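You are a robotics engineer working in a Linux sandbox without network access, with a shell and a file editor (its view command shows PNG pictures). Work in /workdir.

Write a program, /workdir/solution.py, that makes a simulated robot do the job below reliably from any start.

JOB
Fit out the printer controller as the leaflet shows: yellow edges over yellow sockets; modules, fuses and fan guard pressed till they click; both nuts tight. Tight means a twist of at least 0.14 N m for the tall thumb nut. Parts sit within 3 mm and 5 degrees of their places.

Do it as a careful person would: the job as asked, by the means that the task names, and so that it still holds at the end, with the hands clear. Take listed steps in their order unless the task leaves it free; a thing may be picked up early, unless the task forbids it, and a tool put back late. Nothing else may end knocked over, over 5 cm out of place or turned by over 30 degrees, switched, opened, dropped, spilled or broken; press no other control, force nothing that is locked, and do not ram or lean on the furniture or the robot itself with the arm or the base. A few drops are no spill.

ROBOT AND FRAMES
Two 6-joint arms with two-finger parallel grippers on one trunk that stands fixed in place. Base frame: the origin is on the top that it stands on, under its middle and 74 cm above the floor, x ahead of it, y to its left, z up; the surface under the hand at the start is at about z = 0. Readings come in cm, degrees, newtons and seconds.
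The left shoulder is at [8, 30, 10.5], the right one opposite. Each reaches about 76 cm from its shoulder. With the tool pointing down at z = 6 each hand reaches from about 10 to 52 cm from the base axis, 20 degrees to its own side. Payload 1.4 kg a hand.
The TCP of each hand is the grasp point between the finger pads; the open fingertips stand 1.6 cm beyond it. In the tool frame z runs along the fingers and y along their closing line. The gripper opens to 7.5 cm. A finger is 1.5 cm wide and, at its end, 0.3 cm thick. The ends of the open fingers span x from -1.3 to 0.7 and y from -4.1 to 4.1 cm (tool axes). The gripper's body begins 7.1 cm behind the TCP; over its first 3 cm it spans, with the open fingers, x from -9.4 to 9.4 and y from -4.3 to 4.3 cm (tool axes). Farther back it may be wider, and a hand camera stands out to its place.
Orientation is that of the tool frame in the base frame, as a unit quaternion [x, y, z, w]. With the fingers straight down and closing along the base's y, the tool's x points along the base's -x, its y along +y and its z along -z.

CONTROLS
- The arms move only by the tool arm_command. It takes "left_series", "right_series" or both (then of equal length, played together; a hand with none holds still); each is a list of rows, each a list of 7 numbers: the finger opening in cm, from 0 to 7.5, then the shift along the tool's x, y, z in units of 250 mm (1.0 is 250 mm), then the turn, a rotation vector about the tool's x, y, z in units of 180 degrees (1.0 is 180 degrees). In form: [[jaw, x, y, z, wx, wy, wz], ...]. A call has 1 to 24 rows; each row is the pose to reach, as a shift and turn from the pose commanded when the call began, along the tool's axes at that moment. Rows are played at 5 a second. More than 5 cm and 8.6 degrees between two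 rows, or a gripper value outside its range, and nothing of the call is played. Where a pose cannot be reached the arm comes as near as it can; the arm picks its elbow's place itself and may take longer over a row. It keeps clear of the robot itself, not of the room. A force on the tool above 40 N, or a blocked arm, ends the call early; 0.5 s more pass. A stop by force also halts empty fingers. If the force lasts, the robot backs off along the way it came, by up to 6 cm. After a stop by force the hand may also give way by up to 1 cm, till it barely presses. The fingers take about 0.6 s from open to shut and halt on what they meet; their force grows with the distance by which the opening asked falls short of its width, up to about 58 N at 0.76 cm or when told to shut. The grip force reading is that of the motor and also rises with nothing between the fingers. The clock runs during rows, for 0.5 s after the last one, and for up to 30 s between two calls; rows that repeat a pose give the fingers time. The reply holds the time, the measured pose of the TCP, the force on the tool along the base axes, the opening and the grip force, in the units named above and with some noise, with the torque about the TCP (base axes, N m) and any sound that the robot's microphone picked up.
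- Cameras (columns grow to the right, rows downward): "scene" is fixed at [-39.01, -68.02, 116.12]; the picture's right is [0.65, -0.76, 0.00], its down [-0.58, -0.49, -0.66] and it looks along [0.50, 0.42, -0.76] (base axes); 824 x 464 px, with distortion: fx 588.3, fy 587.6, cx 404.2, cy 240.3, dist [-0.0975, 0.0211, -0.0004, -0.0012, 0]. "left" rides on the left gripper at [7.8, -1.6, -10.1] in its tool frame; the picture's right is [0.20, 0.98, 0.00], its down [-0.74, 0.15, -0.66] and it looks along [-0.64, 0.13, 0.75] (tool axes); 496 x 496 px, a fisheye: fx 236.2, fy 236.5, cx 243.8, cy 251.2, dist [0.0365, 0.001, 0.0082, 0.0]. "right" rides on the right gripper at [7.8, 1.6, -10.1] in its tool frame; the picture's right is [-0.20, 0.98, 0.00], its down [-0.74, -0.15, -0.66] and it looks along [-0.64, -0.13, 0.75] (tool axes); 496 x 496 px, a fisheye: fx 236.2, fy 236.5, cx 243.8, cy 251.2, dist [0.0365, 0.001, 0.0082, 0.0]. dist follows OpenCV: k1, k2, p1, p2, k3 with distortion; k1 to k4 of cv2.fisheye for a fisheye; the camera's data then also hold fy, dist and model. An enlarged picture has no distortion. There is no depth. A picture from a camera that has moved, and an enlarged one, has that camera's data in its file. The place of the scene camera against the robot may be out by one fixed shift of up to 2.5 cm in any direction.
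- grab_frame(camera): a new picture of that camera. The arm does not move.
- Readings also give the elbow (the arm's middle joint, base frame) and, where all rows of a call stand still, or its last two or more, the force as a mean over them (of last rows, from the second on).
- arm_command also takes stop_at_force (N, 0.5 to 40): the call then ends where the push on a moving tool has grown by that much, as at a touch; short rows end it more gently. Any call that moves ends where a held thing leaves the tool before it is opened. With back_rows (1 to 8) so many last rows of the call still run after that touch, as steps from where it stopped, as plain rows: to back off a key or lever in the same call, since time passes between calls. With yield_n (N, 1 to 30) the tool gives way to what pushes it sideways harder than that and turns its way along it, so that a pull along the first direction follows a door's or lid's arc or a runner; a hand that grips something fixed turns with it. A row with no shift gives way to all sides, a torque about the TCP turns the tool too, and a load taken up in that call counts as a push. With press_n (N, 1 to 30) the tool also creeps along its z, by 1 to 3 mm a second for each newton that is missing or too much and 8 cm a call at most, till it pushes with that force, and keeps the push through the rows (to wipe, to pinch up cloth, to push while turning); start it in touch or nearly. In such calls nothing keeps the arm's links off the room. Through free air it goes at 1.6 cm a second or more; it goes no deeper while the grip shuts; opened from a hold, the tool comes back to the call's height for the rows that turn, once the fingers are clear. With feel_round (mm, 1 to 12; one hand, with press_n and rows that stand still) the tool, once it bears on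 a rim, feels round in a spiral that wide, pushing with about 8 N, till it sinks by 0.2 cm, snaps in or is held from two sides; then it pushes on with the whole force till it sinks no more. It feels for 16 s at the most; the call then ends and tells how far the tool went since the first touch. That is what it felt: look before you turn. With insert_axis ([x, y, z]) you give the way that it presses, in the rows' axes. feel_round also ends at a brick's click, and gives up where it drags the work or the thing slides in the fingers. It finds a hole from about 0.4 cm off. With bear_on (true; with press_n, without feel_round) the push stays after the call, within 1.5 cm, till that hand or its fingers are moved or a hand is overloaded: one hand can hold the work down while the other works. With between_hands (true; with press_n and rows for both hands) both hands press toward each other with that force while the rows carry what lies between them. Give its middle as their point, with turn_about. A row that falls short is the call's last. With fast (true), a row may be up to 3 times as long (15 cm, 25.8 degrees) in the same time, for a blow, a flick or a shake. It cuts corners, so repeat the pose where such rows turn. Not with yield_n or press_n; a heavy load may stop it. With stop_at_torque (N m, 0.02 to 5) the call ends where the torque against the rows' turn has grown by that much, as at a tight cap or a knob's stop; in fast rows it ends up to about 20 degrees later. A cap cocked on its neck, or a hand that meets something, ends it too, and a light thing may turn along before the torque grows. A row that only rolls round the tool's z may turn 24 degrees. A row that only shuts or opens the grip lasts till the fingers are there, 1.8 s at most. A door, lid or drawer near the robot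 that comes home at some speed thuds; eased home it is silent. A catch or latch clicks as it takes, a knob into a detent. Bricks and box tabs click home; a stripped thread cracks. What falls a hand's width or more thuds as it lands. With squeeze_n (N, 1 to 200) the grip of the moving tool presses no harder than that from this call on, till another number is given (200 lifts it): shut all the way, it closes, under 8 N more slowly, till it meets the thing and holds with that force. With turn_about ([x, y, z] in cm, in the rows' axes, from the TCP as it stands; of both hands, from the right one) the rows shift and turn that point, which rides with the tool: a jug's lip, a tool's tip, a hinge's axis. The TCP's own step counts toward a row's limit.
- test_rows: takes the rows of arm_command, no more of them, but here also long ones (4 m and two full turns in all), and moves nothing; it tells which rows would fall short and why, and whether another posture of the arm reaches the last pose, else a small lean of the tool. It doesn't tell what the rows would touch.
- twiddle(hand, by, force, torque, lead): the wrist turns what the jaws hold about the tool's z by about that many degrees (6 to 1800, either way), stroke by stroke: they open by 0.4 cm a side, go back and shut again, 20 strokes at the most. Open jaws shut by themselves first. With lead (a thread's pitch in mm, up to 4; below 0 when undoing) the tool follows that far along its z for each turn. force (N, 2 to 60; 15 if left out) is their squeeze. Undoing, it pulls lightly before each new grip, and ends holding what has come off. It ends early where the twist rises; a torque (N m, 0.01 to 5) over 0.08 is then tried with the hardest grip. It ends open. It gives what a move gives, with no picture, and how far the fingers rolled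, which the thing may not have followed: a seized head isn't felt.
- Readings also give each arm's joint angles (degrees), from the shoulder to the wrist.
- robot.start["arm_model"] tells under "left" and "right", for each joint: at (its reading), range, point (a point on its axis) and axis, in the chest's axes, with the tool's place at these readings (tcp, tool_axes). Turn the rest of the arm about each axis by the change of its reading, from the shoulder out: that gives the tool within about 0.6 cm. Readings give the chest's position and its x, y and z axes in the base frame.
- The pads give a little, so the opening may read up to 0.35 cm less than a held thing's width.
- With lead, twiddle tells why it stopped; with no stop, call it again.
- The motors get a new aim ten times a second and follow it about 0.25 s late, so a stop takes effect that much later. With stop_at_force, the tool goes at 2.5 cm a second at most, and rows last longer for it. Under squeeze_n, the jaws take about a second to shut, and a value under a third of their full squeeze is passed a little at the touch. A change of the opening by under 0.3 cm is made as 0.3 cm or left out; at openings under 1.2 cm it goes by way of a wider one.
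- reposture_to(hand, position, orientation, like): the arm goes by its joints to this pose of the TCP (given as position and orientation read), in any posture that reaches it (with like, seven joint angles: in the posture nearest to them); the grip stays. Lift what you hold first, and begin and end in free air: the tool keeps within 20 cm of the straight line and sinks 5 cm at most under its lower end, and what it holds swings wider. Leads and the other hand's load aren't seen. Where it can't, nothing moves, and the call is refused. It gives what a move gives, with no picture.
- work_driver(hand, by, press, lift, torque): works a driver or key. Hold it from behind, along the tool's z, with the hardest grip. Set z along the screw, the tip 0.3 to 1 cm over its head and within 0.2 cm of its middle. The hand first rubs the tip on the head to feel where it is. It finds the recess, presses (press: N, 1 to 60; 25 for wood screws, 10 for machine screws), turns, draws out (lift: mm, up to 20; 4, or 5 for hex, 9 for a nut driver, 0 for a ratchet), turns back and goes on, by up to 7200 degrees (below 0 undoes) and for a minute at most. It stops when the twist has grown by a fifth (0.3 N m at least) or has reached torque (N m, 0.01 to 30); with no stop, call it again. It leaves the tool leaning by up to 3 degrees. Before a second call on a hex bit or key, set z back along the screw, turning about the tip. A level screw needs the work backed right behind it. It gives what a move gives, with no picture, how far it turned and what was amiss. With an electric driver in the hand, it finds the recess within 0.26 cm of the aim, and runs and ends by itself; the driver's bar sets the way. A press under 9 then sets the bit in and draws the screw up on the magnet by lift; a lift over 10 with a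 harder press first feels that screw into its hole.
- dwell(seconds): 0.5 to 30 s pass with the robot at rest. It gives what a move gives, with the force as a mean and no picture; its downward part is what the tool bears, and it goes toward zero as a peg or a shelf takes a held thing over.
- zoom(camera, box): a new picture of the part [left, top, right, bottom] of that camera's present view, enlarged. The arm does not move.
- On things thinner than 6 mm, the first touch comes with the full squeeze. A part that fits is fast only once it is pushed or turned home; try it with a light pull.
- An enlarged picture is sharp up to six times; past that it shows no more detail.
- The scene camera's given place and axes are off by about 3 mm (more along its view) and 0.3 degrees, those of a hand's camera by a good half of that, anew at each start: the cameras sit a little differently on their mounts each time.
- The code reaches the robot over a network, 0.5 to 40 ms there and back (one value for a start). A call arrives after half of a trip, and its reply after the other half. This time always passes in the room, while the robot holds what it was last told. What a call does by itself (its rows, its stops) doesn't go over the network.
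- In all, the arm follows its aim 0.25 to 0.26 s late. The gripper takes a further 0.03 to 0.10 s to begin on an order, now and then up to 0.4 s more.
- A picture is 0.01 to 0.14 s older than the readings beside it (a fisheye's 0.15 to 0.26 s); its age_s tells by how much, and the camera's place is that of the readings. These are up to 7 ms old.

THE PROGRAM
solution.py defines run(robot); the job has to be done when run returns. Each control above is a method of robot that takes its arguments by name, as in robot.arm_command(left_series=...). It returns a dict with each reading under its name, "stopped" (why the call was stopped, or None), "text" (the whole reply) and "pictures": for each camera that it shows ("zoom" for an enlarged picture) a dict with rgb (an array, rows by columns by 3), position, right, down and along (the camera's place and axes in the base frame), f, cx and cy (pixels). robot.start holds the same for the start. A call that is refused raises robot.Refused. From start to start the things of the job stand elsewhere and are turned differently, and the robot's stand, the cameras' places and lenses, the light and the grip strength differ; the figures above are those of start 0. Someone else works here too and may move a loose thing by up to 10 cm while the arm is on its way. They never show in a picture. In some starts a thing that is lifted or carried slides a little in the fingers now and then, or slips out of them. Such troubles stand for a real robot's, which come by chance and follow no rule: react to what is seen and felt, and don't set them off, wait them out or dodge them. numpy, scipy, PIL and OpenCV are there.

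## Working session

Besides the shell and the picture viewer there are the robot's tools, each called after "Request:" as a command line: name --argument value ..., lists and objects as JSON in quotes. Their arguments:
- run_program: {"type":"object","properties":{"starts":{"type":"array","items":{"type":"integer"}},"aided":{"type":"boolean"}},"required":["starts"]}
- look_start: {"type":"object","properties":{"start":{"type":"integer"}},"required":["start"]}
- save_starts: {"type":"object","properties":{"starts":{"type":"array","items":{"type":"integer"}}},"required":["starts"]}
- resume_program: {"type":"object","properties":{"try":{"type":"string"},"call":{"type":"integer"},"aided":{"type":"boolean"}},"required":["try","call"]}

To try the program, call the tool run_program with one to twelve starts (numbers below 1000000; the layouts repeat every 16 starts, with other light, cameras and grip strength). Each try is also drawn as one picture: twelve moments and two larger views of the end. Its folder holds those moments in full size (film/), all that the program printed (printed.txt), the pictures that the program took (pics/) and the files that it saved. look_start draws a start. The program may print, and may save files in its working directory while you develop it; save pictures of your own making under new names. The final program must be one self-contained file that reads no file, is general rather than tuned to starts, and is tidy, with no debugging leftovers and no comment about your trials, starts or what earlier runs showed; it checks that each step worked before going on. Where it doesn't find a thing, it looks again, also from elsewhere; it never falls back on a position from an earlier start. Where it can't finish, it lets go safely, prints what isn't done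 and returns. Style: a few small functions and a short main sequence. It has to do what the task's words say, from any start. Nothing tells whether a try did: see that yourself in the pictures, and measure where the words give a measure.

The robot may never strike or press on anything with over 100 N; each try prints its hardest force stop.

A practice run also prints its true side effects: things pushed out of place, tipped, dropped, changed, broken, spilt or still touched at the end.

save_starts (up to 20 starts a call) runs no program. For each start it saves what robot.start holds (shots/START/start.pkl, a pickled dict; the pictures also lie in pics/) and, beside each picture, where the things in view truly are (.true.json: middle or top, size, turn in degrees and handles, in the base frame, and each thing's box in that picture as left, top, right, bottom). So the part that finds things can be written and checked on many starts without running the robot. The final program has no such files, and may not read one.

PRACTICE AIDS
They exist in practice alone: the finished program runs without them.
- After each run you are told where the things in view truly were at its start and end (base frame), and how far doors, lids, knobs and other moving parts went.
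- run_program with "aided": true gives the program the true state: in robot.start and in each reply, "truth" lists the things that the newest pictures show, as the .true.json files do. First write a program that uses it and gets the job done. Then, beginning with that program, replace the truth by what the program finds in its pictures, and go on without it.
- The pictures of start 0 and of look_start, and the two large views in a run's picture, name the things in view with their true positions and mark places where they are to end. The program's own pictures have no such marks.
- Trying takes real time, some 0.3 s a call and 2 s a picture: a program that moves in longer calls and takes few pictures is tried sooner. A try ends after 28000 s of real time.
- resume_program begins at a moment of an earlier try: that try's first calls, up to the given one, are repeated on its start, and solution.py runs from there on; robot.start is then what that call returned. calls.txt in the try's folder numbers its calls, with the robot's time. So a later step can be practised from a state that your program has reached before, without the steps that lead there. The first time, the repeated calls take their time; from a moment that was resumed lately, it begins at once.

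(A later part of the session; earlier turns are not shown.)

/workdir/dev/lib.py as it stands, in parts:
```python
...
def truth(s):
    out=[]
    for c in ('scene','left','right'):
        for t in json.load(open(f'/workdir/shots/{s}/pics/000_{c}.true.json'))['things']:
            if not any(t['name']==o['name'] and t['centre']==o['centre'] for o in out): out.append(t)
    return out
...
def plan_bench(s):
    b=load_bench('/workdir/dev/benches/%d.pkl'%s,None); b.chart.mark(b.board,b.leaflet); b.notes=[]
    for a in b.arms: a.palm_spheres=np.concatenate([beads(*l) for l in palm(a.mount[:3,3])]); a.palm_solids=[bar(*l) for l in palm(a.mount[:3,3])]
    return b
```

```bash
cd /workdir; cat src/g_arm* src/n_fitting*
```

```text
# ---------------------------------------------------------------- an arm with its hand and camera

TIP, WIDEST, EMPTY, DOWN = 1.6, 7.5, 0.12, turn(Y, 180)
ROW_UNITS = np.repeat([25, np.pi], 3)
LAG = np.array([0.15, 0.22, 0.12, 0.42, 0.4, 0.48])  # degrees that friction keeps each joint behind its command
FINGER = [(-5.6, -7.0, 0.62, 0.39, 2.59), (-0.97, -2.8, 0.57, 0.07, 0.74), (TIP, -0.58, 0.58, 0.0, 0.3)]  # z, x range, y range


class Setback(Exception):
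    """Something went otherwise than planned, and the step has to be taken up again."""


class DeadEnd(Exception):
    """The job can't be taken any further."""


class Stopped(Setback):
    """A move was ended early by what the hand met."""


class NoWay(Setback):
    """A move can't be made, and so it wasn't begun."""


@functools.cache
def fingers(gap, spacing=0.5):
    solids = []
    for side in (1, -1):
        rings = [box((x0 + x1) / 2, side * (gap + y0 + y1) / 2, x1 - x0, y1 - y0, z, z, "dark")[0] for z, x0, x1, y0, y1 in FINGER]
        solids += [(low, high, "dark") for low, high in itertools.pairwise(rings)]
    return Shape(solids, spacing)


@functools.cache
def finger_points(gap):
    """Points along the fingers' edges, as spheres of no radius."""
    shape = fingers(gap, 0.7)
    points = np.unique(np.concatenate([shape.corners, shape.points]).round(2), axis=0)
    return np.pad(points[(points[:, 2] > -2.5) | (np.arange(len(points)) % 3 == 0) | (points[:, 0] < -6.9)], ((0, 0), (0, 1)))


def palm(camera):
    """Lines with a radius that enclose the hand behind its fingers, in the tool's frame."""
    lines = [((-4.4, 0, -16), (-4.4, 0, -10), 4), ((-7.3, -3, -7.8), (-7.3, 3, -7.8), 2.4), ((-1.5, -3, -7.8), (-1.5, 3, -7.8), 2.4),
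             ((1, 0, -12), camera - 2 * Z, 1.6), (camera, camera + (1, 0, -2), 2.3)]
    return [(np.array(start), np.array(end), radius) for start, end, radius in lines]


def beads(start, end, radius):
    """Spheres along a line, as rows of centre and radius."""
    return np.linspace((*start, radius), (*end, radius), int(length(end - start) / radius) + 2)


def camera_of(picture):
    return frame_along(picture["along"], picture["right"], picture["position"])


def gain_of(picture):
    """The factors that give the mat its usual colour."""
    rgb = picture["rgb"].reshape(-1, 3) / 255
    mat = rgb[(rgb[:, 2] > 1.3 * rgb[:, 0]) & (rgb[:, 2] > 0.1)]
    return MAT / np.median(mat, 0) if len(mat) > 500 else np.ones(3)


class Arm:
    """Its joints are off their readings by offsets, and its base by a shift; every pose here is meant to be a true one."""

    def __init__(self, robot, side):
        self.robot, self.side, self.other = robot, side, None
        self.chain = Chain(robot.start["arm_model"][side], np.round(robot.start["chest position"], 1))
        picture = robot.start["pictures"][side]
        self.gain, self.offsets, self.shift = gain_of(picture), np.zeros(6), np.zeros(3)
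        self.mount = self.stated_mount = inverse(self.chain.rest_tool) @ camera_of(picture)
        self.lens = View(picture, self.gain, np.eye(4))
        self.read(robot.start)
        self.opening, self.load, self.held = WIDEST, None, None
        self.lead, self.clicked = np.zeros(6), False
        self.limbs, self.sightings = self.measure_limbs(), []
        self.palm_spheres = np.concatenate([beads(*line) for line in palm(self.mount[:3, 3])])
        self.palm_solids = [bar(*line) for line in palm(self.mount[:3, 3])]

    def measure_limbs(self):
        """Lines with a radius that enclose the links behind the hand: (link, start, end, radius) in the rest posture."""
        base, shoulder, elbow, pitch, yaw, _ = self.chain.points
        return [(0, base * (1, 1, 0), shoulder, 5), (1, shoulder, elbow, 4.5), (2, elbow + 3 * Z, pitch, 5.5), (3, pitch, yaw, 4),
                (4, yaw, self.chain.wrist, 4)]

    def hand_spheres(self, opening):
        return np.concatenate([self.palm_spheres, finger_points(round(opening, 1))])

    def hand_solids(self, opening):
        return self.palm_solids + fingers(round(opening, 1)).solids

    def read(self, reply):
        axes = Rotation.from_quat(reply[f"{self.side}_orientation"]).as_matrix()
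        self.reading, self.gap = pose(reply[f"{self.side}_position"], axes), reply[f"{self.side}_finger_gap"]
        self.motors = self.motors_for(self.reading, np.array(reply[f"{self.side}_joint angles"])[JOINTS])
        self.force = np.array(reply[f"{self.side}_contact_force"])

    def motors_for(self, reading, roughly):
        motors = self.chain.solve(reading)
        return motors if abs(motors - roughly).max() < 2 else roughly

    @property
    def tool(self):
        return self.tool_at(self.motors)

    def motions(self, motors):
        return [pose(self.shift) @ motion for motion in self.chain.motions(motors + self.offsets)]

    def tool_at(self, motors):
        return self.motions(motors)[-1] @ self.chain.rest_tool

    def solve(self, tool):
        return self.chain.solve(pose(-self.shift) @ tool) - self.offsets

    def slack(self, tool):
        """Degrees that the joints have to spare at a pose, a nearly straight elbow counting as a limit."""
        motors = self.solve(tool)
        return np.minimum(self.chain.slack(motors), np.nan_to_num(motors[..., 2], nan=-180) - 12)

    def spheres(self, motors, opening=None):
        """Centres and radii that cover the moving links, the hand and its load (or the bare hand, at an opening)."""
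        motions = self.motions(motors)
        groups = [(motions[link], beads(*line)) for link, *line in self.limbs[1:]]
        groups.append((motions[-1] @ self.chain.rest_tool, self.hand_spheres(opening or self.width)))
        if self.load and not opening:
            points = self.load.shape.points[:: len(self.load.shape.points) // 60]
            groups.append((groups[-1][0] @ self.held, np.pad(points, ((0, 0), (0, 1)))))
        return (np.concatenate([moved(frame, spheres[:, :3]) for frame, spheres in groups], -2),
                np.concatenate([spheres[:, 3] for _, spheres in groups]))

    @property
    def width(self):
        return self.gap if self.load else self.opening

    def link_solids(self, motors):
        motions = self.motions(motors)
        return [bar(*moved(motions[link], [start, end]), radius) for link, start, end, radius in self.limbs]

    def bare_solids(self):
        return self.link_solids(self.motors) + placed(self.tool, self.hand_solids(self.width))

    def solids(self):
        return self.bare_solids() + (placed(self.part, [self.load.shape.bounds]) if self.load else [])

    @property
    def part(self):
        """The pose of the load."""
        return self.tool @ self.held

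    def call(self, control, **arguments):
        try:
            reply = getattr(self.robot, control)(**arguments)
        except self.robot.Refused as refusal:
            raise NoWay(str(refusal)) from None
        self.read(reply)
        self.other.read(reply)
        self.clicked |= any(sound in reply["text"].partition("heard:")[2] for sound in ("snap", "click"))
        return reply

    def command(self, rows, **options):
        """Plays some rows; gives the reason if they were stopped."""
        reply = self.call("arm_command", **{f"{self.side}_series": [[self.opening, *row] for row in rows]}, **options)
        if self.load and self.gap < EMPTY:
            raise Setback("a part has slipped out")
        return reply["stopped"]

    def play(self, postures, **options):
        """Takes the motors through some postures. At the end each is led on by as much as friction holds it back,
        and the arm comes to rest."""
        reached = self.motors
        for posture in postures:
            reached = posture - np.clip(posture - reached, -LAG, LAG)
        aim = postures[-1] + LAG * np.clip((postures[-1] - reached) / 0.15, -1, 1)
        readings, base = self.chain.tool(np.array([*postures] + [aim] * 5)), self.chain.tool(self.motors + self.lead)
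        for chunk in np.array_split(readings, (len(readings) + 23) // 24):
            stopped = self.command((to_twist(inverse(base) @ chunk) / ROW_UNITS).tolist(), **options)
            base, self.lead = chunk[-1], np.clip(aim - self.motors, -LAG - 0.05, LAG + 0.05) * (not stopped)
            if stopped:
                raise Stopped(stopped)

    def steps(self, corners, step=4.3):
        """Postures along straight joint moves, as far apart as two rows may be."""
        fine = np.concatenate([np.linspace(start, end, 60) for start, end in itertools.pairwise(corners)])
        distances, angles = apart(self.chain.tool(fine[:-1]), self.chain.tool(fine[1:]))
        progress = np.r_[0, np.cumsum(np.maximum(distances / step, angles / 7.2))]
        marks = np.linspace(0, progress[-1], int(progress[-1]) + 2)[1:]
        return np.column_stack([np.interp(marks, progress, joint) for joint in fine.T])

    def line(self, start, end):
        """Postures for a straight move of the tool, or None if it can't be made."""
        tools = np.array([between(start, end, share) for share in np.linspace(0, 1, 6)[1:]])
        return list(self.solve(tools)) if self.chain.slack(self.solve(tools)).min() > 0.5 else None

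    def slide(self, tool, step=2.5, **options):
        line = self.line(self.tool, tool)
        if line is None:
            raise NoWay("the arm can't make a move")
        self.play(self.steps([self.motors, *line], step), **options)

    def settle(self, tool, within=0.1, tries=3, point=TIP * Z):
        """Slides to a pose, and again while friction leaves a point of the tool short of it. Where the hand comes down
        on something, it stays there and eases off."""
        free = self.force
        for _ in range(tries):
            self.slide(tool, 1.0)
            if (free - self.force) @ tool[:3, 2] > 9:
                return self.press(tool[:3, 2], 1, 4)
            if length(moved(self.tool, point) - moved(tool, point)) < within:
                return

    def back_off(self, distance):
        """Draws the hand back along its fingers, or as much of the way as it can."""
        for share in (1, 0.7, 0.4):
            with contextlib.suppress(NoWay):
                return self.slide(self.tool @ pose(-share * distance * Z))

    def grip(self, opening):
        """Opens or shuts the fingers, and waits till they have come to rest."""
        self.opening = float(np.clip(opening, 0, WIDEST))
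        for _ in range(4):
            before = self.gap
            self.command([[0] * 6] * 2)
            if min(abs(self.gap - before), abs(self.gap - self.opening)) < 0.08:
                return

    def press(self, way, force, rows=6, **options):
        """Presses in a direction of the base frame."""
        self.command([[0] * 6] * rows, press_n=force, insert_axis=(way @ self.tool[:3, :3]).tolist(), **options)

    def view(self, picture):
        """The picture with the camera's true pose, and both arms as blockers."""
        self.motors = self.motors_for(camera_of(picture) @ inverse(self.stated_mount), self.motors)
        own = fingers(round(self.gap, 1)).solids + [box(-4, 0, 10, 11, -20, -5.4, "dark")]
        arms = Shape(self.other.bare_solids() + self.link_solids(self.motors)[:2], 99)
        return View(picture, self.gain, self.tool @ self.mount, [(Shape(own, 99), self.tool), (arms, np.eye(4))])

    def wide_view(self):
        return self.view(self.robot.grab_frame(camera=self.side)["pictures"][self.side])

    def close_view(self, point, radius):
        local, size = moved(inverse(self.tool @ self.mount), point), len(self.lens.rgb)
        half = np.clip(self.lens.focal * np.arctan(radius / length(local)), size / 12, size / 2.5)
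        middle = np.clip(self.lens.project(local), half, size - half)
        box_ = [int(edge) for edge in (*(middle - half), *(middle + half))]
        return self.view(self.robot.zoom(camera=self.side, box=box_)["pictures"]["zoom"])

    def find_fingers(self):
        """Corrects the camera's mount by where the fingers show."""
        view = self.close_view(moved(self.tool, -Z), 6)
        view.blockers = []
        seen = fit(view, fingers(round(self.gap, 2), 0.1), self.tool, 0.3, (0.15, 0.01))
        if seen.share > 0.15 and apart(seen.frame, self.tool)[0] < 0.5:
            self.mount = inverse(seen.frame) @ view.camera
# ---------------------------------------------------------------- fitting a part

TIGHT, STROKE = 0.21, 190  # the twist that a nut is given (N m); the degrees of a full stroke at it


class Fitting:
    """One arm fits its load to a goal on the board, and the other watches from the side. Poses that are sighted are
    in the fitting arm's own reckoning."""

    def __init__(self, bench, arm, goal):
        self.bench, self.arm, self.kind, self.watching = bench, arm, arm.load, False
        self.place, self.goal, self.part = inverse(bench.board) @ goal, goal, arm.part

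    @property
    def miss(self):
        """How far the part is beside its goal and above it, and by how many degrees it is turned from it."""
        shift, axis = (inverse(self.goal) @ self.part)[:3, 3], self.part[:3, 2]
        return length(shift[:2]), shift[2], angle_between(axis, self.goal[:3, 2]) if self.kind is NUT else apart(self.part, self.goal)[1]

    def post_watcher(self):
        bench, arm, watcher = self.bench, self.arm, self.arm.other
        entering = self.goal @ pose(self.kind.entry * Z)
        centre, tool = middle(self.kind, entering), entering @ inverse(arm.held) if arm.load else arm.tool
        tools = bench.viewpoints(watcher, centre, np.add((19, 36), self.kind.shape.radius), 1.0, 8000)
        tools = tools[bench.gaps(watcher, watcher.solve(tools), arm.solids()) > 4.5]
        rays = (tools @ watcher.mount)[:, :3, 3] - centre
        costs = bench.effort(watcher, tools) / 2 + length(rays) / 4 + abs(angle_between(rays, (tool @ arm.mount)[:3, 3] - centre) - 85) / 7
        faces = 1 / self.kind.shape.sizes
        costs -= 8 * abs(unit(rays) @ entering[:3, :3]) @ unit(faces)
        best = np.argsort(costs)[:80]
        obstacles = Shape(placed(tool, arm.hand_solids(arm.gap)) + arm.link_solids(arm.motors) + placed(bench.board, board_shape(bench).solids), 99)
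        hidden = np.array([hidden_share(obstacles, centre + ray, self.kind, entering) for ray in rays[best]])
        with contextlib.suppress(NoWay):
            bench.go_to_best(watcher, tools[best], costs[best] + 20 * hidden)
            self.watching = True

    def board_view(self, arm, part):
        """A close picture of the goal, and where it shows the board; from then on the board counts as being in the way."""
        kind, shape, radius = self.kind, board_shape(self.bench), self.kind.shape.radius + 1.8
        view = arm.close_view((middle(kind, part) + self.goal[:3, 3] + kind.entry * Z) / 2, radius)
        view.blockers.append((kind.shape, part))
        seen = track(view, shape, [self.bench.board], 0.7, self.place[:3, 3] + 0.6 * Z, radius, (0.5, 0.4))
        seen = weightiest([seen, fit(view, shape, seen.frame, 0.6, (0.5, 0.4))])
        view.blockers[-1] = (shape, seen.frame @ pose(-0.03 * Z))
        return view, seen

    def sight(self):
        """Finds the part and its goal in close pictures from both hands, and gives those."""
        arm, kind = self.arm, self.kind
        part = arm.part if arm.load else self.part
        view, board = self.board_view(arm, part)
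        if board.share < SEEN:
            raise Setback("a part's place can't be made out")
        views = [view]
        if self.watching:
            side, board_too = self.board_view(arm.other, part)
            if board_too.share > SEEN:
                side.camera, side.blockers[-1] = board.frame @ inverse(board_too.frame) @ side.camera, view.blockers[-1]
                views.append(side)
        seen = fit(view, kind.shape, part, 0.12, (0.2, 3), views[1:])
        if seen.share < SURE or views[1:]:
            seen = weightiest([seen, *triangulated(kind, tilted(kind, part, arm.tool[:3, 1], 12, 2), views)])
        if seen.share < SEEN:
            raise Setback("a part is out of sight")
        part = like(kind, seen.frame, part)
        self.goal, self.part, arm.held = board.frame @ self.place, part, inverse(arm.tool) @ part
        return views

    def check_way_round(self, views):
        if self.kind.ways_round == 1:
            turned = self.part @ turn(Z, 180, self.kind.shape.centre * (0, 1, 0))
            if sum(colour_match(view, self.kind.shape, turned) - colour_match(view, self.kind.shape, self.part) for view in views) > 0.007:
                self.arm.held = inverse(self.arm.tool) @ turned
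                raise Setback("its yellow edge is on the wrong side")

    def over(self, height):
        """The tool's pose that has the part over its goal. On its way down a nut keeps off the lid's wall."""
        outward = unit((self.goal - self.bench.board)[:3, 3] * (1, 1, 0)) * (self.kind is NUT and self.miss[1] > self.kind.entry + 0.8)
        return pose(0.5 * outward) @ self.goal @ pose(height * Z) @ inverse(self.arm.held)

    def line_up(self):
        """Brings the part to just over its place."""
        for count in range(10):
            self.check_way_round(self.sight())
            beside, above, turned = self.miss
            if turned > 25:
                raise Setback("the part has turned in the fingers")
            if beside < 0.08 + 0.015 * count and above < self.kind.entry + 0.55 and turned < 1.5 + 0.3 * count:
                return
            self.arm.settle(self.over(self.kind.entry + 0.3), 0.07, 3, self.arm.held[:3, 3])
        raise Setback("it can't be brought over its place")

    def press_home(self):
        """Lets the part down into its place and, if it has gone in there, presses it home. Gives whether it is home."""
        arm, clicks, down = self.arm, self.kind.clicks, -self.goal[:3, 2]
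        arm.clicked = False
        arm.press(down, 4, 6 if self.kind.entry < 1 else 12)
        self.sight()
        if self.miss[0] > 0.24:
            return False
        if self.miss[1] > self.kind.seating:
            arm.press(down, 15 if clicks else 8, feel_round=2)
        for force in (16, 28):
            if clicks and not arm.clicked:
                arm.press(down, force)
        arm.press(down, 1, 8)
        self.sight()
        return self.miss[0] < 0.24 and (arm.clicked if clicks else self.miss[1] < self.kind.seating)

    def arc(self, tool):
        """Postures that take the hand from a pose clockwise round the nut, as far as the wrist can roll."""
        postures = self.arm.solve(turn(-Z, np.arange(0, STROKE, 5), self.goal[:3, 3]) @ tool)
        return postures[np.minimum.accumulate(self.arm.chain.slack(postures)) > 2]

    def stroke(self, postures):
        """Turns the nut between the fingers, with a light push. Gives whether its twist stops it almost at once."""
        arm, start = self.arm, self.arm.tool
        try:
            arm.play(arm.steps([arm.motors, *postures[1:]]), press_n=3, stop_at_torque=TIGHT)
        except Stopped as stop:
            if "torque" in str(stop):
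                return apart(start, arm.tool)[1] < 35
            raise
        arm.press(-Z, 1, 4)
        return False

    def tighten(self):
        """Turns a nut that is on its thread stroke by stroke. Gives whether two strokes running have found it tight."""
        arm, roll, stops = self.arm, self.arm.chain.roll, 0
        tools = self.goal @ pose(0.25 * Z) @ turns(72) @ top_grasps(NUT).frames[0]
        ring = self.arc(tools[np.nanargmin(abs(roll(arm.solve(tools)) + 100))])
        for _ in range(760 // len(ring)):
            arm.grip(NUT.top[1] + 1.3)
            if moved(arm.tool, TIP * Z)[2] > self.goal[2, 3] + NUT.shape.sizes[2]:
                self.bench.travel(arm, arm.tool_at(ring[0]))
            arm.play(arm.steps([arm.motors, *ring[roll(ring) < roll(arm.motors)][::-1], ring[0]]))
            arm.grip(0)
            if abs(arm.gap - NUT.top[1]) > 0.4:
                return False
            stops = stops + 1 if self.stroke(ring) else 0
            if stops == 2:
                return True
        return False

    def screw_down(self):
        """Starts the nut that is held on its thread, and turns it till it is tight and down."""
        bench, arm = self.bench, self.arm
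        bench.park(arm.other)
        arm.load = None
        with contextlib.suppress(Setback):
            self.stroke(self.arc(arm.tool))
        for _ in range(4):
            tight, self.part = False, self.goal
            with contextlib.suppress(Setback):
                bench.park(arm.other)
                tight = self.tighten()
            self.release()
            if tight and self.miss[1] < 0.17:
                return
        raise DeadEnd("a nut doesn't come tight")

    def release(self):
        """Lets go, and makes sure that the part stays."""
        bench, arm, kind = self.bench, self.arm, self.kind
        let_go(arm, 0.25)
        arm.back_off(3)
        bench.note(middle(kind, self.part) - (kind.lying_height - 0.6) * Z, kind)
        if kind is NUT:
            self.post_watcher()
        self.sight()
        if self.miss[0] > 0.25 or self.miss[1] > (kind.seating if kind is NUT else 0.25) or self.miss[2] > 5:
            raise Setback("it hasn't stayed in its place")
        bench.forget(middle(kind, self.part))

    def carry_out(self):
        bench, arm, kind = self.bench, self.arm, self.kind
        bench.make_room(arm, self.goal @ inverse(arm.held))
        bench.travel(arm, self.over(kind.entry + 1.8))
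        self.post_watcher()
        for _ in range(4):
            self.line_up()
            if self.press_home():
                return self.screw_down() if kind is NUT else self.release()
            arm.slide(pose((kind.entry + 1.0 - self.miss[1]) * Z) @ arm.tool)
        raise Setback("it doesn't go in")


def triangulated(kind, guesses, views):
    """Sightings in all views together. Each starts from what one view shows, at the distance that the other shows."""
    frames = [track(view, kind.shape, guesses, 0.8, leeway=(0.3, 5)).frame for view in views]
    for frame, view, other_frame, other in zip(frames, views, frames[::-1], views[::-1]):
        ray, crossing = unit(middle(kind, frame) - view.eye), unit(middle(kind, other_frame) - other.eye)
        across = ray - crossing * (ray @ crossing)
        further = (middle(kind, other_frame) - middle(kind, frame)) @ across / (across @ across + 1e-3)
        yield fit(views[0], kind.shape, pose(further * ray) @ frame, 0.1, (0.3, 3), views[1:])
```

```bash
cd /workdir; cat src/f_chain* src/h_chart*; sed -n 1,200p src/j_survey* | grep -n "^def \|\"\"\"" ; cat dev/lib.py
```

```text
# ---------------------------------------------------------------- the chain of an arm's joints

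JOINTS = [0, 1, 3, 4, 5, 6]


class Chain:
    """Kinematics of one arm: an upright axis, three parallel ones and a wrist of two that cross."""

    def __init__(self, model, chest):
        self.rest, self.limits = np.array(model["at"])[JOINTS], np.array(model["range"])[JOINTS]
        self.points, self.axes = np.array(model["point"])[JOINTS] + chest, unit(np.array(model["axis"])[JOINTS])
        self.rest_tool = frame_along(model["tool_axes"][2], model["tool_axes"][0], np.add(model["tcp"], chest))
        self.wrist = self.points[5] + self.axes[5] * ((self.points[4] - self.points[5]) @ self.axes[5])

    def motions(self, joints):
        """How each link has moved from the rest posture."""
        changes = np.moveaxis(joints - self.rest, -1, 0)
        return list(itertools.accumulate(map(turn, self.axes, changes, self.points), np.matmul))

    def tool(self, joints):
        return self.motions(joints)[-1] @ self.rest_tool

    def solve(self, tool):
        """The joint angles for a pose of the tool, whatever their limits; NaN where it is too far away."""
        (base, shoulder, elbow, pitch), (upright, level) = self.points[:4], self.axes[:2]
        motion, pointing = tool @ inverse(self.rest_tool), self.axes[5]
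        first = swing(upright, self.wrist - base, moved(motion, self.wrist) - base)
        motion = turn(upright, -first, base) @ motion
        aim = motion[..., :3, :3] @ pointing
        lean = swing(level, pointing, aim)
        fifth = swing(self.axes[4], pointing, (turn(level, -lean) @ motion)[..., :3, :3] @ pointing)
        reach = moved(motion, self.wrist) - moved(turn(level, lean), self.wrist - pitch) - shoulder
        upper, lower = elbow - shoulder, pitch - elbow
        cosine = (length(reach) ** 2 - upper @ upper - lower @ lower) / (2 * length(upper) * length(lower))
        third = np.degrees(np.arccos(np.where(abs(cosine) < 1, cosine, np.nan))) - swing(level, upper, lower)
        second = swing(level, upper + moved(turn(level, third), lower), reach)
        rolled = (turn(self.axes[4], -fifth) @ turn(level, -lean) @ motion)[..., :3, :3] @ level
        changes = np.stack([first, second, third, lean - second - third, fifth, swing(pointing, level, rolled)], -1)
        return (self.rest + changes + 180) % 360 - 180

    def roll(self, joints):
        """The last joint's angle, counted about the tool's z."""
        return joints[..., 5] * np.sign(self.axes[5] @ self.rest_tool[:3, 2])

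    def slack(self, joints):
        """Degrees left to the nearest joint limit."""
        return np.nan_to_num(np.minimum(joints - self.limits[:, 0], self.limits[:, 1] - joints).min(-1), nan=-180)
# ---------------------------------------------------------------- a chart of the bench top

CHART_CELL, CHART_COARSE = 0.25, 4
CHANNELS = ("blue", "red", "green", "yellow", "teal", "dull")


def disc(radius):
    return (length(grid(2 * int(radius / CHART_CELL) + 1, CHART_CELL)) <= radius).astype(np.uint8)


def disc_sum(image, radius):
    """The square cm of something within a radius of each cell."""
    return cv2.filter2D(image.astype(np.float32), -1, disc(radius) * CHART_CELL ** 2)


def opened(mask, radius):
    """A mask without what is too narrow for a disc."""
    return cv2.morphologyEx(mask.astype(np.uint8), cv2.MORPH_OPEN, disc(radius)) > 0


def sight_quality(eye, points):
    """Above 1 where a camera is near and steep enough over points to show small parts."""
    rays = eye - points
    return 90 * rays[..., 2] ** 2 / length(rays) ** 3


class Chart:
    """The bench as seen from above, pieced together from wide pictures."""

    def __init__(self):
        x, y = np.meshgrid(np.arange(1, 65, CHART_CELL), np.arange(-74, 74, CHART_CELL), indexing="ij")
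        self.points = np.dstack([x, y, np.full(x.shape, 0.6)])
        self.rgb, self.quality = np.full(self.points.shape, MAT, np.float32), np.zeros(x.shape)
        self.ignored, self.plate, self.tray = np.zeros((3, *x.shape), bool)

    def within(self, frame, *sizes):
        return (abs(moved(inverse(frame), self.points)[..., :2]) < np.divide(sizes, 2)).all(-1)

    def mark(self, board, leaflet):
        """Notes where the fixed things are."""
        self.plate, self.tray = self.within(board, 17, 25), self.within(board, 11, 16)
        self.ignored = self.within(board, 12.4, 17.4) | self.within(board, 3, 21.2) | self.near(np.zeros(3), 7)
        for side in (1, -1):
            self.ignored |= self.within(pose((6, 30 * side, 0)), 9, 22)
        if leaflet is not None:
            self.ignored |= self.within(leaflet @ pose(14 * X), 29, 43.5)
        self.forget_colours()

    def add(self, view):
        coarse = self.points[::CHART_COARSE, ::CHART_COARSE]
        shown = view.shows(coarse) & (angle_between(coarse - view.eye, view.camera[:3, 2]) < 57)
        shown = np.kron(cv2.erode(shown.astype(np.uint8), np.ones((3, 3))), np.ones((CHART_COARSE,) * 2))
        quality = sight_quality(view.eye, self.points) * shown
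        newer = quality > np.clip(0.8 * self.quality, 0.4, 1.5)
        self.rgb[newer], self.quality[newer] = view.sample(view.pixels(self.points), 1)[newer], quality[newer]
        self.forget_colours()

    def near(self, point, radius):
        return length(self.points[..., :2] - point[:2]) < radius

    def clear(self, point, radius):
        self.rgb[self.near(point, radius)] = MAT
        self.forget_colours()

    def forget_colours(self):
        self.__dict__.pop("colours", None)

    def colours(self):
        """Masks of the cells that show each colour and of those that show anything but bare ground; the ground's level."""
        alike = dict(zip(COLOURS, np.moveaxis(likeness(self.rgb, RANGES), -1, 0)))
        pink = opened(disc_sum(alike["pink"] > 0.3, 1) > 1.5, 2).astype(np.uint8)
        if pink.any():
            cv2.fillConvexPoly(pink, cv2.boxPoints(cv2.minAreaRect(cv2.findNonZero(pink))).round().astype(int), 1)
        pad = disc_sum(pink, 1.1) > 0.01
        alike["red"] = np.maximum(alike["red"], alike["pink"] * ~pad)
        ground = np.max([alike["mat"], alike["wood"], alike["pink"] * pad], 0)
        alike["dull"] = np.max([alike[name] for name in ("dark", "grey", "light")], 0)
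        found = {name: (alike[name] > 0.4) & (alike[name] > ground) & ~self.ignored for name in (*CHANNELS, "board")}
        bright = np.any([found[name] for name in CHANNELS[:-1]], 0)
        found["dull"] = opened(found["dull"] & ~bright & ~self.plate, 0.4)
        found["thing"] = bright | opened((ground < 0.15) & ~self.ignored & ~self.plate, 0.4)
        return found | {"pad": pad, "level": np.maximum(0.4 * self.plate, 0.6 * (disc_sum(pink, 0.4) > 0.01))}

    def peaks(self, image, blur, least):
        """A mask of the peaks of a blurred image."""
        image = cv2.GaussianBlur(image.astype(np.float32), (0, 0), blur / CHART_CELL)
        return (image >= cv2.dilate(image, np.ones((13, 13)))) & (image > least)

    def spots(self, kind):
        """Points where something of a kind may lie, the likeliest first."""
        shown, (telling, size) = self.colours, next(iter(kind.looks.items()))
        crowding = (disc_sum(shown["thing"], 5) - disc_sum(shown["thing"], 3.2)) / 46 * (kind is not LID)
        cells = self.peaks(shown["thing"], 0.8, 0.2) & (crowding < 0.4)
        for name in kind.looks.keys() - {"dull"}:
            cells |= self.peaks(shown[name], 0.45 * np.sqrt(kind.looks[name] + 0.3), 0.06)
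        misfits = {name: (np.sqrt(abs(disc_sum(shown[name], 2.5))) - np.sqrt(kind.looks.get(name, 0))) ** 2 for name in CHANNELS}
        misfits["dull"] = np.where(self.plate, np.minimum(misfits["dull"], 0.6), misfits["dull"] / (1 if telling == "dull" else 3))
        misfit = sum(misfits.values()) + crowding * (8 if telling == "dull" else 2) + (length(self.points - 25 * X) / 55) ** 4
        cells &= (misfit < 6.5) & (abs(self.points[..., 1]) < 72)
        return self.points[cells][np.argsort(misfit[cells])]

    def at(self, image, points):
        cells = np.round((points[..., :2] - self.points[0, 0, :2]) / CHART_CELL).astype(int).clip(0, np.array(image.shape) - 1)
        return image[cells[..., 0], cells[..., 1]]

    def room(self):
        """How far each cell is from all but open ground."""
        taken = self.colours["thing"] | self.colours["pad"] | self.ignored | self.plate | (self.quality == 0)
        return cv2.distanceTransform((~taken).astype(np.uint8), cv2.DIST_L2, 5) * CHART_CELL

    def ground(self, point, radius):
        """The height of the highest thing that a part may rest on about a point."""
        return np.maximum(self.colours["level"], 6.5 * self.tray)[self.near(point, radius)].max(initial=0)

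    def heights(self, but, radius):
        """How high what lies in each cell may be, but for what is within a radius of a point."""
        things = self.colours["thing"] & ~self.near(but, radius)
        large = opened(disc_sum(things, 1) > 1.5, 3.2)
        return np.max([1.7 * things, 3.4 * large, 6.3 * (large & self.colours["teal"])], 0)
6:def board_shape(bench):
7:    """The board with all that has been fitted to it."""
12:def board_with(steps):
17:def calibrate(bench, arm, sighting, focus):
18:    """Takes a sighting of the board in, and finds the board's pose and the arms' errors that explain all so far."""
39:def sweep(bench, until=lambda: False):
40:    """Takes wide pictures, each from where it shows the most that is still unseen, till the chart is whole."""
62:def bench_view(bench, arm):
63:    """A wide picture, less what the leaflet and the hands' loads hide."""
71:def rough_board(bench):
72:    """The middle of the greenest patch of the chart, if that can be the circuit board."""
77:def sight_board(bench, arm, centre):
88:def study_board(bench, arm, centre, views=4):
89:    """Looks at the board in postures that differ as much as may be."""
103:def find_leaflet(bench):
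104:    """It stands somewhere behind the board."""
122:def chart_anew(bench):
128:def first_look(bench, pictures):
134:def get_bearings(bench):
import glob,os,sys,pickle,time,json
for _f in sorted(glob.glob('/workdir/src/*.py')): exec(compile(open(_f).read(),_f,'exec'))
np.set_printoptions(precision=3,suppress=True,linewidth=200)
def shot(s): return pickle.load(open(f'/workdir/shots/{s}/start.pkl','rb'))
def truth(s):
    out=[]
    for c in ('scene','left','right'):
        for t in json.load(open(f'/workdir/shots/{s}/pics/000_{c}.true.json'))['things']:
            if not any(t['name']==o['name'] and t['centre']==o['centre'] for o in out): out.append(t)
    return out
def load(path):
    p=json.load(open(path[:-4]+'.json')); p={k:(np.array(v) if isinstance(v,list) else v) for k,v in p.items()}
    p['rgb']=cv2.imread(path)[:,:,::-1].copy(); return p
def show(ims,name='m',cols=None):
    cols=cols or len(ims); H=max(i.shape[0] for i in ims); W=max(i.shape[1] for i in ims)
    ims=[np.pad(i,((0,H-i.shape[0]+2),(0,W-i.shape[1]+2),(0,0))) for i in ims]; ims+=[ims[0]*0]*(-len(ims)%cols)
    cv2.imwrite(f'/workdir/pics/{name}.png',np.vstack([np.hstack(ims[i:i+cols]) for i in range(0,len(ims),cols)])[:,:,::-1])
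def plot(x,ys,title='',size=(300,220),line=False):
    im=np.full((size[1],size[0],3),255,np.uint8); x=np.asarray(x,float); ys=np.atleast_2d(np.asarray(ys,float))
    x0,x1,y0,y1=x.min(),x.max(),np.nanmin(ys),np.nanmax(ys); f=lambda a,b:(int(10+(a-x0)/(x1-x0+1e-9)*(size[0]-20)),int(size[1]-10-(b-y0)/(y1-y0+1e-9)*(size[1]-35)))
    cv2.line(im,f(x0,0),f(x1,0),(180,)*3); cv2.line(im,f(0,y0),f(0,y1),(180,)*3)
    for y,c in zip(ys,[(200,0,0),(0,0,200),(0,150,0),(0,0,0),(200,120,0),(160,0,160)]):
        for i,(a,b) in enumerate(zip(x,y)):
            if np.isfinite(b):
                cv2.circle(im,f(a,b),2,c,-1)
                if line and i: cv2.line(im,f(x[i-1],y[i-1]),f(a,b),c)
    cv2.putText(im,'%s x %.2f..%.2f y %.2f..%.2f'%(title,x0,x1,y0,y1),(2,12),0,.38,(0,0,0)); return im
def view_of(p,gain=1.,blockers=()):
    if isinstance(p,str): p=load(p)
    return View(p,gain,frame_along(p['along'],p['right'],p['position']),blockers)
def draw(v,items,size=None,crop=None):
    im=(255*np.clip(v.rgb,0,1)**.7).astype(np.uint8)
    for (sh,T),c in zip(items,[(255,0,255),(0,255,255),(255,255,0),(0,255,0)]*9):
        for u in np.round(v.pixels(moved(T,Outline(v,sh,T,3000).points))).astype(int): im[u[1],u[0]]=c; im[u[1]+1,u[0]]=(255,255,255)
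    if crop:
        sh,T=items[0]; C=moved(T,sh.centre); r=int(min(400,crop*sh.radius*v.focal/length(C-v.eye))); c=np.clip(v.pixels(C),0,495).astype(int)+r
        im=np.pad(im,((r,r),(r,r),(0,0)))[c[1]-r:c[1]+r,c[0]-r:c[0]+r]
    return cv2.resize(im,(size,size),interpolation=cv2.INTER_AREA) if size else im
def label(im,t): im=im.copy(); cv2.putText(im,t,(2,11),0,.38,(0,0,0),3); cv2.putText(im,t,(2,11),0,.38,(255,255,255)); return im
exec(compile(open('/workdir/dev/hook.py').read().split("_init=View.__init__")[0],'hook','exec'))
exec(compile('class Pk'+open('/workdir/dev/hook.py').read().split("class Pk")[1],'hook','exec'))
np.set_printoptions(precision=2,suppress=True,linewidth=200)
def run_dir(r): return r if '/' in r else '/workdir/runs/'+r
def bench_of(r,name='bench.pkl'): return load_bench(run_dir(r)+'/'+name,None)
def cases(r):
    out=[]
    with open(run_dir(r)+'/cases.pkl','rb') as f:
        while True:
            try: out.append(pickle.load(f))
            except EOFError: return out
def case_view(c): return View(load(c['file']),c['gain'],c['camera'],[(Shape(s,99),T) for s,T in c['blockers']])
def case_shape(c):
    n=c['shape']
    return Shape(n,.15) if not isinstance(n,str) else BOARD if n=='board' else LEAFLET if n=='leaflet' else next(k.shape for k in KINDS if k.name==n)
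def chart_image(ch): return (255*np.clip(ch.rgb*np.where(ch.ignored[...,None],.45,1),0,1)**.7).astype(np.uint8)[::-1,::-1].copy()
def chart_px(ch,p): c=(np.asarray(p)[:2]-ch.points[0,0,:2])/CHART_CELL; return int(ch.quality.shape[1]-1-c[1]),int(ch.quality.shape[0]-1-c[0])

def plan_bench(s):
    b=load_bench('/workdir/dev/benches/%d.pkl'%s,None); b.chart.mark(b.board,b.leaflet); b.notes=[]
    for a in b.arms: a.palm_spheres=np.concatenate([beads(*l) for l in palm(a.mount[:3,3])]); a.palm_solids=[bar(*l) for l in palm(a.mount[:3,3])]
    return b
```

```bash
cd /workdir; ls runs/025_start31 runs/025_start31/film | head -60; cd dev; python - <<'EOF'
from lib import *
for s in range(16):
    T=truth(s)
    print(s,[(t['name'][:10],np.round(t['centre'],0).tolist(),t.get('size'),t.get('turn')) for t in T if 'carton' in t['name']], [(t['name'][:12],np.round(t['centre'][:2],0).astype(int).tolist()) for t in T if 'leaf' in t['name'] or t['centre'][0]>50 and 'carton' not in t['name']])
print(sorted({t['name'] for s in range(16) for t in truth(s)}))
b=plan_bench(2); print(b.arms[0].chain.limits, b.arms[0].chain.points, b.arms[0].chain.wrist, b.arms[0].chain.rest_tool)
EOF
```

```text
runs/025_start31:
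bench0_61.pkl
bench10_774.pkl
bench11_930.pkl
bench1_119.pkl
bench2_220.pkl
bench3_273.pkl
bench4_345.pkl
bench5_402.pkl
bench6_464.pkl
bench7_524.pkl
bench8_587.pkl
bench9_647.pkl
calls.txt
cases.pkl
film
film.png
log.txt
moves.pkl
my
pics
printed.txt
solution.py

runs/025_start31/film:
00_0s.png
01_61s.png
02_122s.png
03_205s.png
04_324s.png
05_511s.png
06_702s.png
07_930s.png
08_1148s.png
09_1420s.png
10_1752s.png
11_2105s.png
0 [] []
1 [('filament c', [63.0, 40.0, 10.0], [7.0, 20.5, 20.5], None)] [('controller l', [50, -57]), ('leaflet', [60, -25])]
2 [] [('feed driver', [58, 19]), ('red fuse', [57, 36])]
3 [] [('controller l', [52, -39]), ('heater relay', [52, 29]), ('heater relay', [50, -9])]
4 [] [('leaflet', [63, 2])]
5 [] [('controller l', [54, -48])]
6 [] [('heater relay', [59, 56]), ('leaflet', [63, 30])]
7 [] [('radio module', [56, 37])]
8 [] [('heater relay', [52, 41])]
9 [] [('controller l', [51, -29]), ('radio module', [57, 33])]
10 [] [('red fuse', [60, 27]), ('green fuse', [56, 40])]
11 [] []
12 [] [('heater relay', [53, 32])]
13 [] [('axis driver', [57, 27]), ('axis driver', [52, 22]), ('leaflet', [64, -12])]
14 [('filament c', [63.0, 40.0, 10.0], [7.0, 20.5, 20.5], None)] [('radio module', [52, 24]), ('red fuse', [55, 12])]
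15 [] [('red fuse', [60, 14])]
['axis driver', 'controller lid', 'cooling fan', 'fan guard', 'feed driver', 'filament carton', 'fuse holder', 'green fuse', 'heater relay', 'leaflet', 'parts pad', 'radio module', 'red fuse', 'tall thumb nut']
[[-148.  173.]
 [ -88.  118.]
 [   2.  175.]
 [ -88.   88.]
 [   2.  178.]
 [-118.  118.]] [[ 6.   30.    6.41]
 [ 8.   29.99 10.5 ]
 [18.98 29.93 34.51]
 [44.18 29.81 35.65]
 [48.19 29.79 28.29]
 [44.28 29.78 24.72]] [44.25 29.82 28.25] [[-1.   -0.01  0.01 40.  ]
 [-0.01  1.   -0.01 29.61]
 [-0.01 -0.01 -1.   11.58]
 [ 0.    0.    0.    1.  ]]
```

```bash
cd /workdir; cat src/j_survey*
```

```text
# ---------------------------------------------------------------- getting to know the bench

JOINT_PLAY, OFFSET_SPREAD = (0.12, 0.12, 0.12, 0.2, 0.2, 0.2), (0.45, 0.55, 0.3, 3, 1.5, 2.5)  # degrees


def board_shape(bench):
    """The board with all that has been fitted to it."""
    return board_with(tuple(bench.fitted))


@functools.cache
def board_with(steps):
    solids = [solid for kind, place in steps for solid in placed(pose(place), kind.shape.solids)]
    return Shape(BOARD.solids + solids, 0.15)


def calibrate(bench, arm, sighting, focus):
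    """Takes a sighting of the board in, and finds the board's pose and the arms' errors that explain all so far."""
    seen = inverse(arm.tool) @ sighting.frame @ pose(focus)
    play = to_twist(inverse(arm.tool @ seen) @ arm.tool_at(arm.motors + np.diag(JOINT_PLAY)) @ seen)
    noise = np.linalg.cholesky(play.T @ play + np.diag(np.repeat([0.05, 0.003], 3) ** 2))
    arm.sightings.append((arm.motors, seen, pose(focus), np.linalg.inv(noise)))

    def misses(values):
        bench.board, result = pose((*values[:2], 0)) @ turn(Z, values[2]), []
        for each, errors in zip(bench.arms, values[3:].reshape(2, 9)):
            each.offsets, each.shift = errors[:6], errors[6:]
            result += [each.offsets / OFFSET_SPREAD, (each.tool_at(each.chain.rest) - each.chain.rest_tool)[:3, 3] / 0.22]
            if each.sightings:
                motors, sights, foci, weights = map(np.array, zip(*each.sightings))
                result += list((weights @ to_twist(inverse(bench.board @ foci) @ each.tool_at(motors) @ sights)[..., None])[..., 0])
        return np.concatenate(result)

    board = sighting.frame if bench.board is None else bench.board
    start = np.r_[board[:2, 3], swing(Z, X, board[:3, 0]), np.ravel([(*each.offsets, *each.shift) for each in bench.arms])]
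    misses(least_squares(misses, start + 1e-3, loss="soft_l1", f_scale=2, xtol=1e-4).x)


def sweep(bench, until=lambda: False):
    """Takes wide pictures, each from where it shows the most that is still unseen, till the chart is whole."""
    chart = bench.chart
    points, unseen = chart.points[::12, ::12], lambda: (chart.quality[::12, ::12] < 1) & ~chart.ignored[::12, ::12]
    for arm in bench.arms:
        bench.park(arm.other)
        distance, rival = (length(points[..., :2] - each.chain.points[0, :2]) for each in (arm, arm.other))
        own = (distance < rival + 8) & (distance > 9) & (distance < 66)
        for _ in range(6):
            wanted = points[own & unseen()]
            if until() or len(wanted) < 12:
                break
            tools = bench.viewpoints(arm, wanted, (26, 44))
            cameras = tools @ arm.mount
            local = unit(moved(inverse(cameras), wanted))
            shown = (local[..., 2] > 0.58) & (local[..., 1] < 0.4 * abs(local[..., 0]) - 0.2)
            gains = (shown & (sight_quality(cameras[:, None, :3, 3], wanted) > 1.1)).sum(1)
            if gains.max(initial=0) < 8:
                break
            bench.go_to_best(arm, tools, -gains / (6 + bench.effort(arm, tools)))
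            chart.add(bench_view(bench, arm))


def bench_view(bench, arm):
    """A wide picture, less what the leaflet and the hands' loads hide."""
    view = arm.wide_view()
    if bench.leaflet is not None:
        view.blockers.append((LEAFLET, bench.leaflet))
    view.blockers += [(each.load.shape, each.part) for each in bench.arms if each.load]
    return view


def rough_board(bench):
    """The middle of the greenest patch of the chart, if that can be the circuit board."""
    green = disc_sum(bench.chart.colours["board"] & (bench.chart.points[..., 0] < FAR - 5), 8)
    return bench.chart.points[green > 0.97 * green.max()].mean(0) if green.max() > 30 else None


def sight_board(bench, arm, centre):
    view = arm.close_view(centre, 16)
    guesses = pose((*centre[:2], 0)) @ turns(36) if bench.board is None else [bench.board]
    seen = track(view, BOARD, guesses, 7, leeway=(3, 8), tries=4)
    starts = [seen.frame @ nudge for nudge in (np.eye(4), pose(0.5 * Y), pose(-0.5 * Y))]
    seen = max((fit(view, BOARD, start, 0.3, (1, 4)) for start in starts), key=lambda sighting: sighting.weight)
    if seen.share > 0.4:
        calibrate(bench, arm, seen, (0, 0, PCB_TOP))
    return seen.share > 0.4


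def study_board(bench, arm, centre, views=4):
    """Looks at the board in postures that differ as much as may be."""
    bench.park(arm.other)
    postures, good = [], 0
    while good < views and len(postures) < 3 * views:
        centre = centre if bench.board is None else bench.board[:3, 3]
        tools = bench.viewpoints(arm, centre, (22, 36))
        novelty = np.min([length(arm.solve(tools) - earlier) for earlier in postures] + [np.full(len(tools), 90)], 0)
        bench.go_to_best(arm, tools, bench.effort(arm, tools) - novelty / 18)
        postures.append(arm.motors)
        good += sight_board(bench, arm, centre)
    if good < 2:
        raise Setback("the board can't be made out")


def find_leaflet(bench):
    """It stands somewhere behind the board."""
    centre = moved(bench.board, (25, 0, 10))
    arm = bench.nearest(centre)
    bench.park(arm.other)
    for _ in range(4):
        eyes = (20, centre[1], 38) + bench.random.normal(size=(3000, 3)) * (5, 10, 4)
        tools = frame_along(centre - eyes, bench.random.normal(size=(3000, 3)), eyes) @ turn(X, -28) @ inverse(arm.mount)
        tools = tools[(arm.slack(tools) > 5) & (length(eyes - centre) > 42)]
        tools = tools[bench.gaps(arm, arm.solve(tools), bench.fixtures(CRUISE) + arm.other.solids()) > 2]
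        bench.go_to_best(arm, tools, bench.effort(arm, tools))
        view = arm.close_view(centre, 40)
        guesses = pose(centre - LEAFLET.centre * (1, 0, 0) - centre[2] * Z) @ turn(Z, np.arange(-12, 13, 4))
        seen = fit(view, LEAFLET, track(view, LEAFLET, guesses, 16, leeway=(8, 10), tries=3).frame, 1.5, (8, 10))
        if seen.share > 0.35 and abs(seen.frame[2, 3]) < 2 and angle_between(seen.frame[:3, 2], Z) < 8:
            bench.leaflet = pose((*seen.frame[:2, 3], 0)) @ turn(Z, swing(Z, Y, seen.frame[:3, 1]))
            return


def chart_anew(bench):
    bench.chart, bench.notes = Chart(), []
    bench.chart.mark(bench.board, bench.leaflet)
    sweep(bench)


def first_look(bench, pictures):
    for arm in bench.arms:
        bench.chart.add(arm.view(pictures[arm.side]))
        arm.find_fingers()


def get_bearings(bench):
    if rough_board(bench) is None:
        sweep(bench, lambda: rough_board(bench) is not None)
    centre = rough_board(bench)
    if centre is None:
        raise Setback("the board isn't to be seen")
    for arm in (bench.nearest(centre), bench.nearest(centre).other):
        study_board(bench, arm, centre)
    find_leaflet(bench)
    chart_anew(bench)
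```

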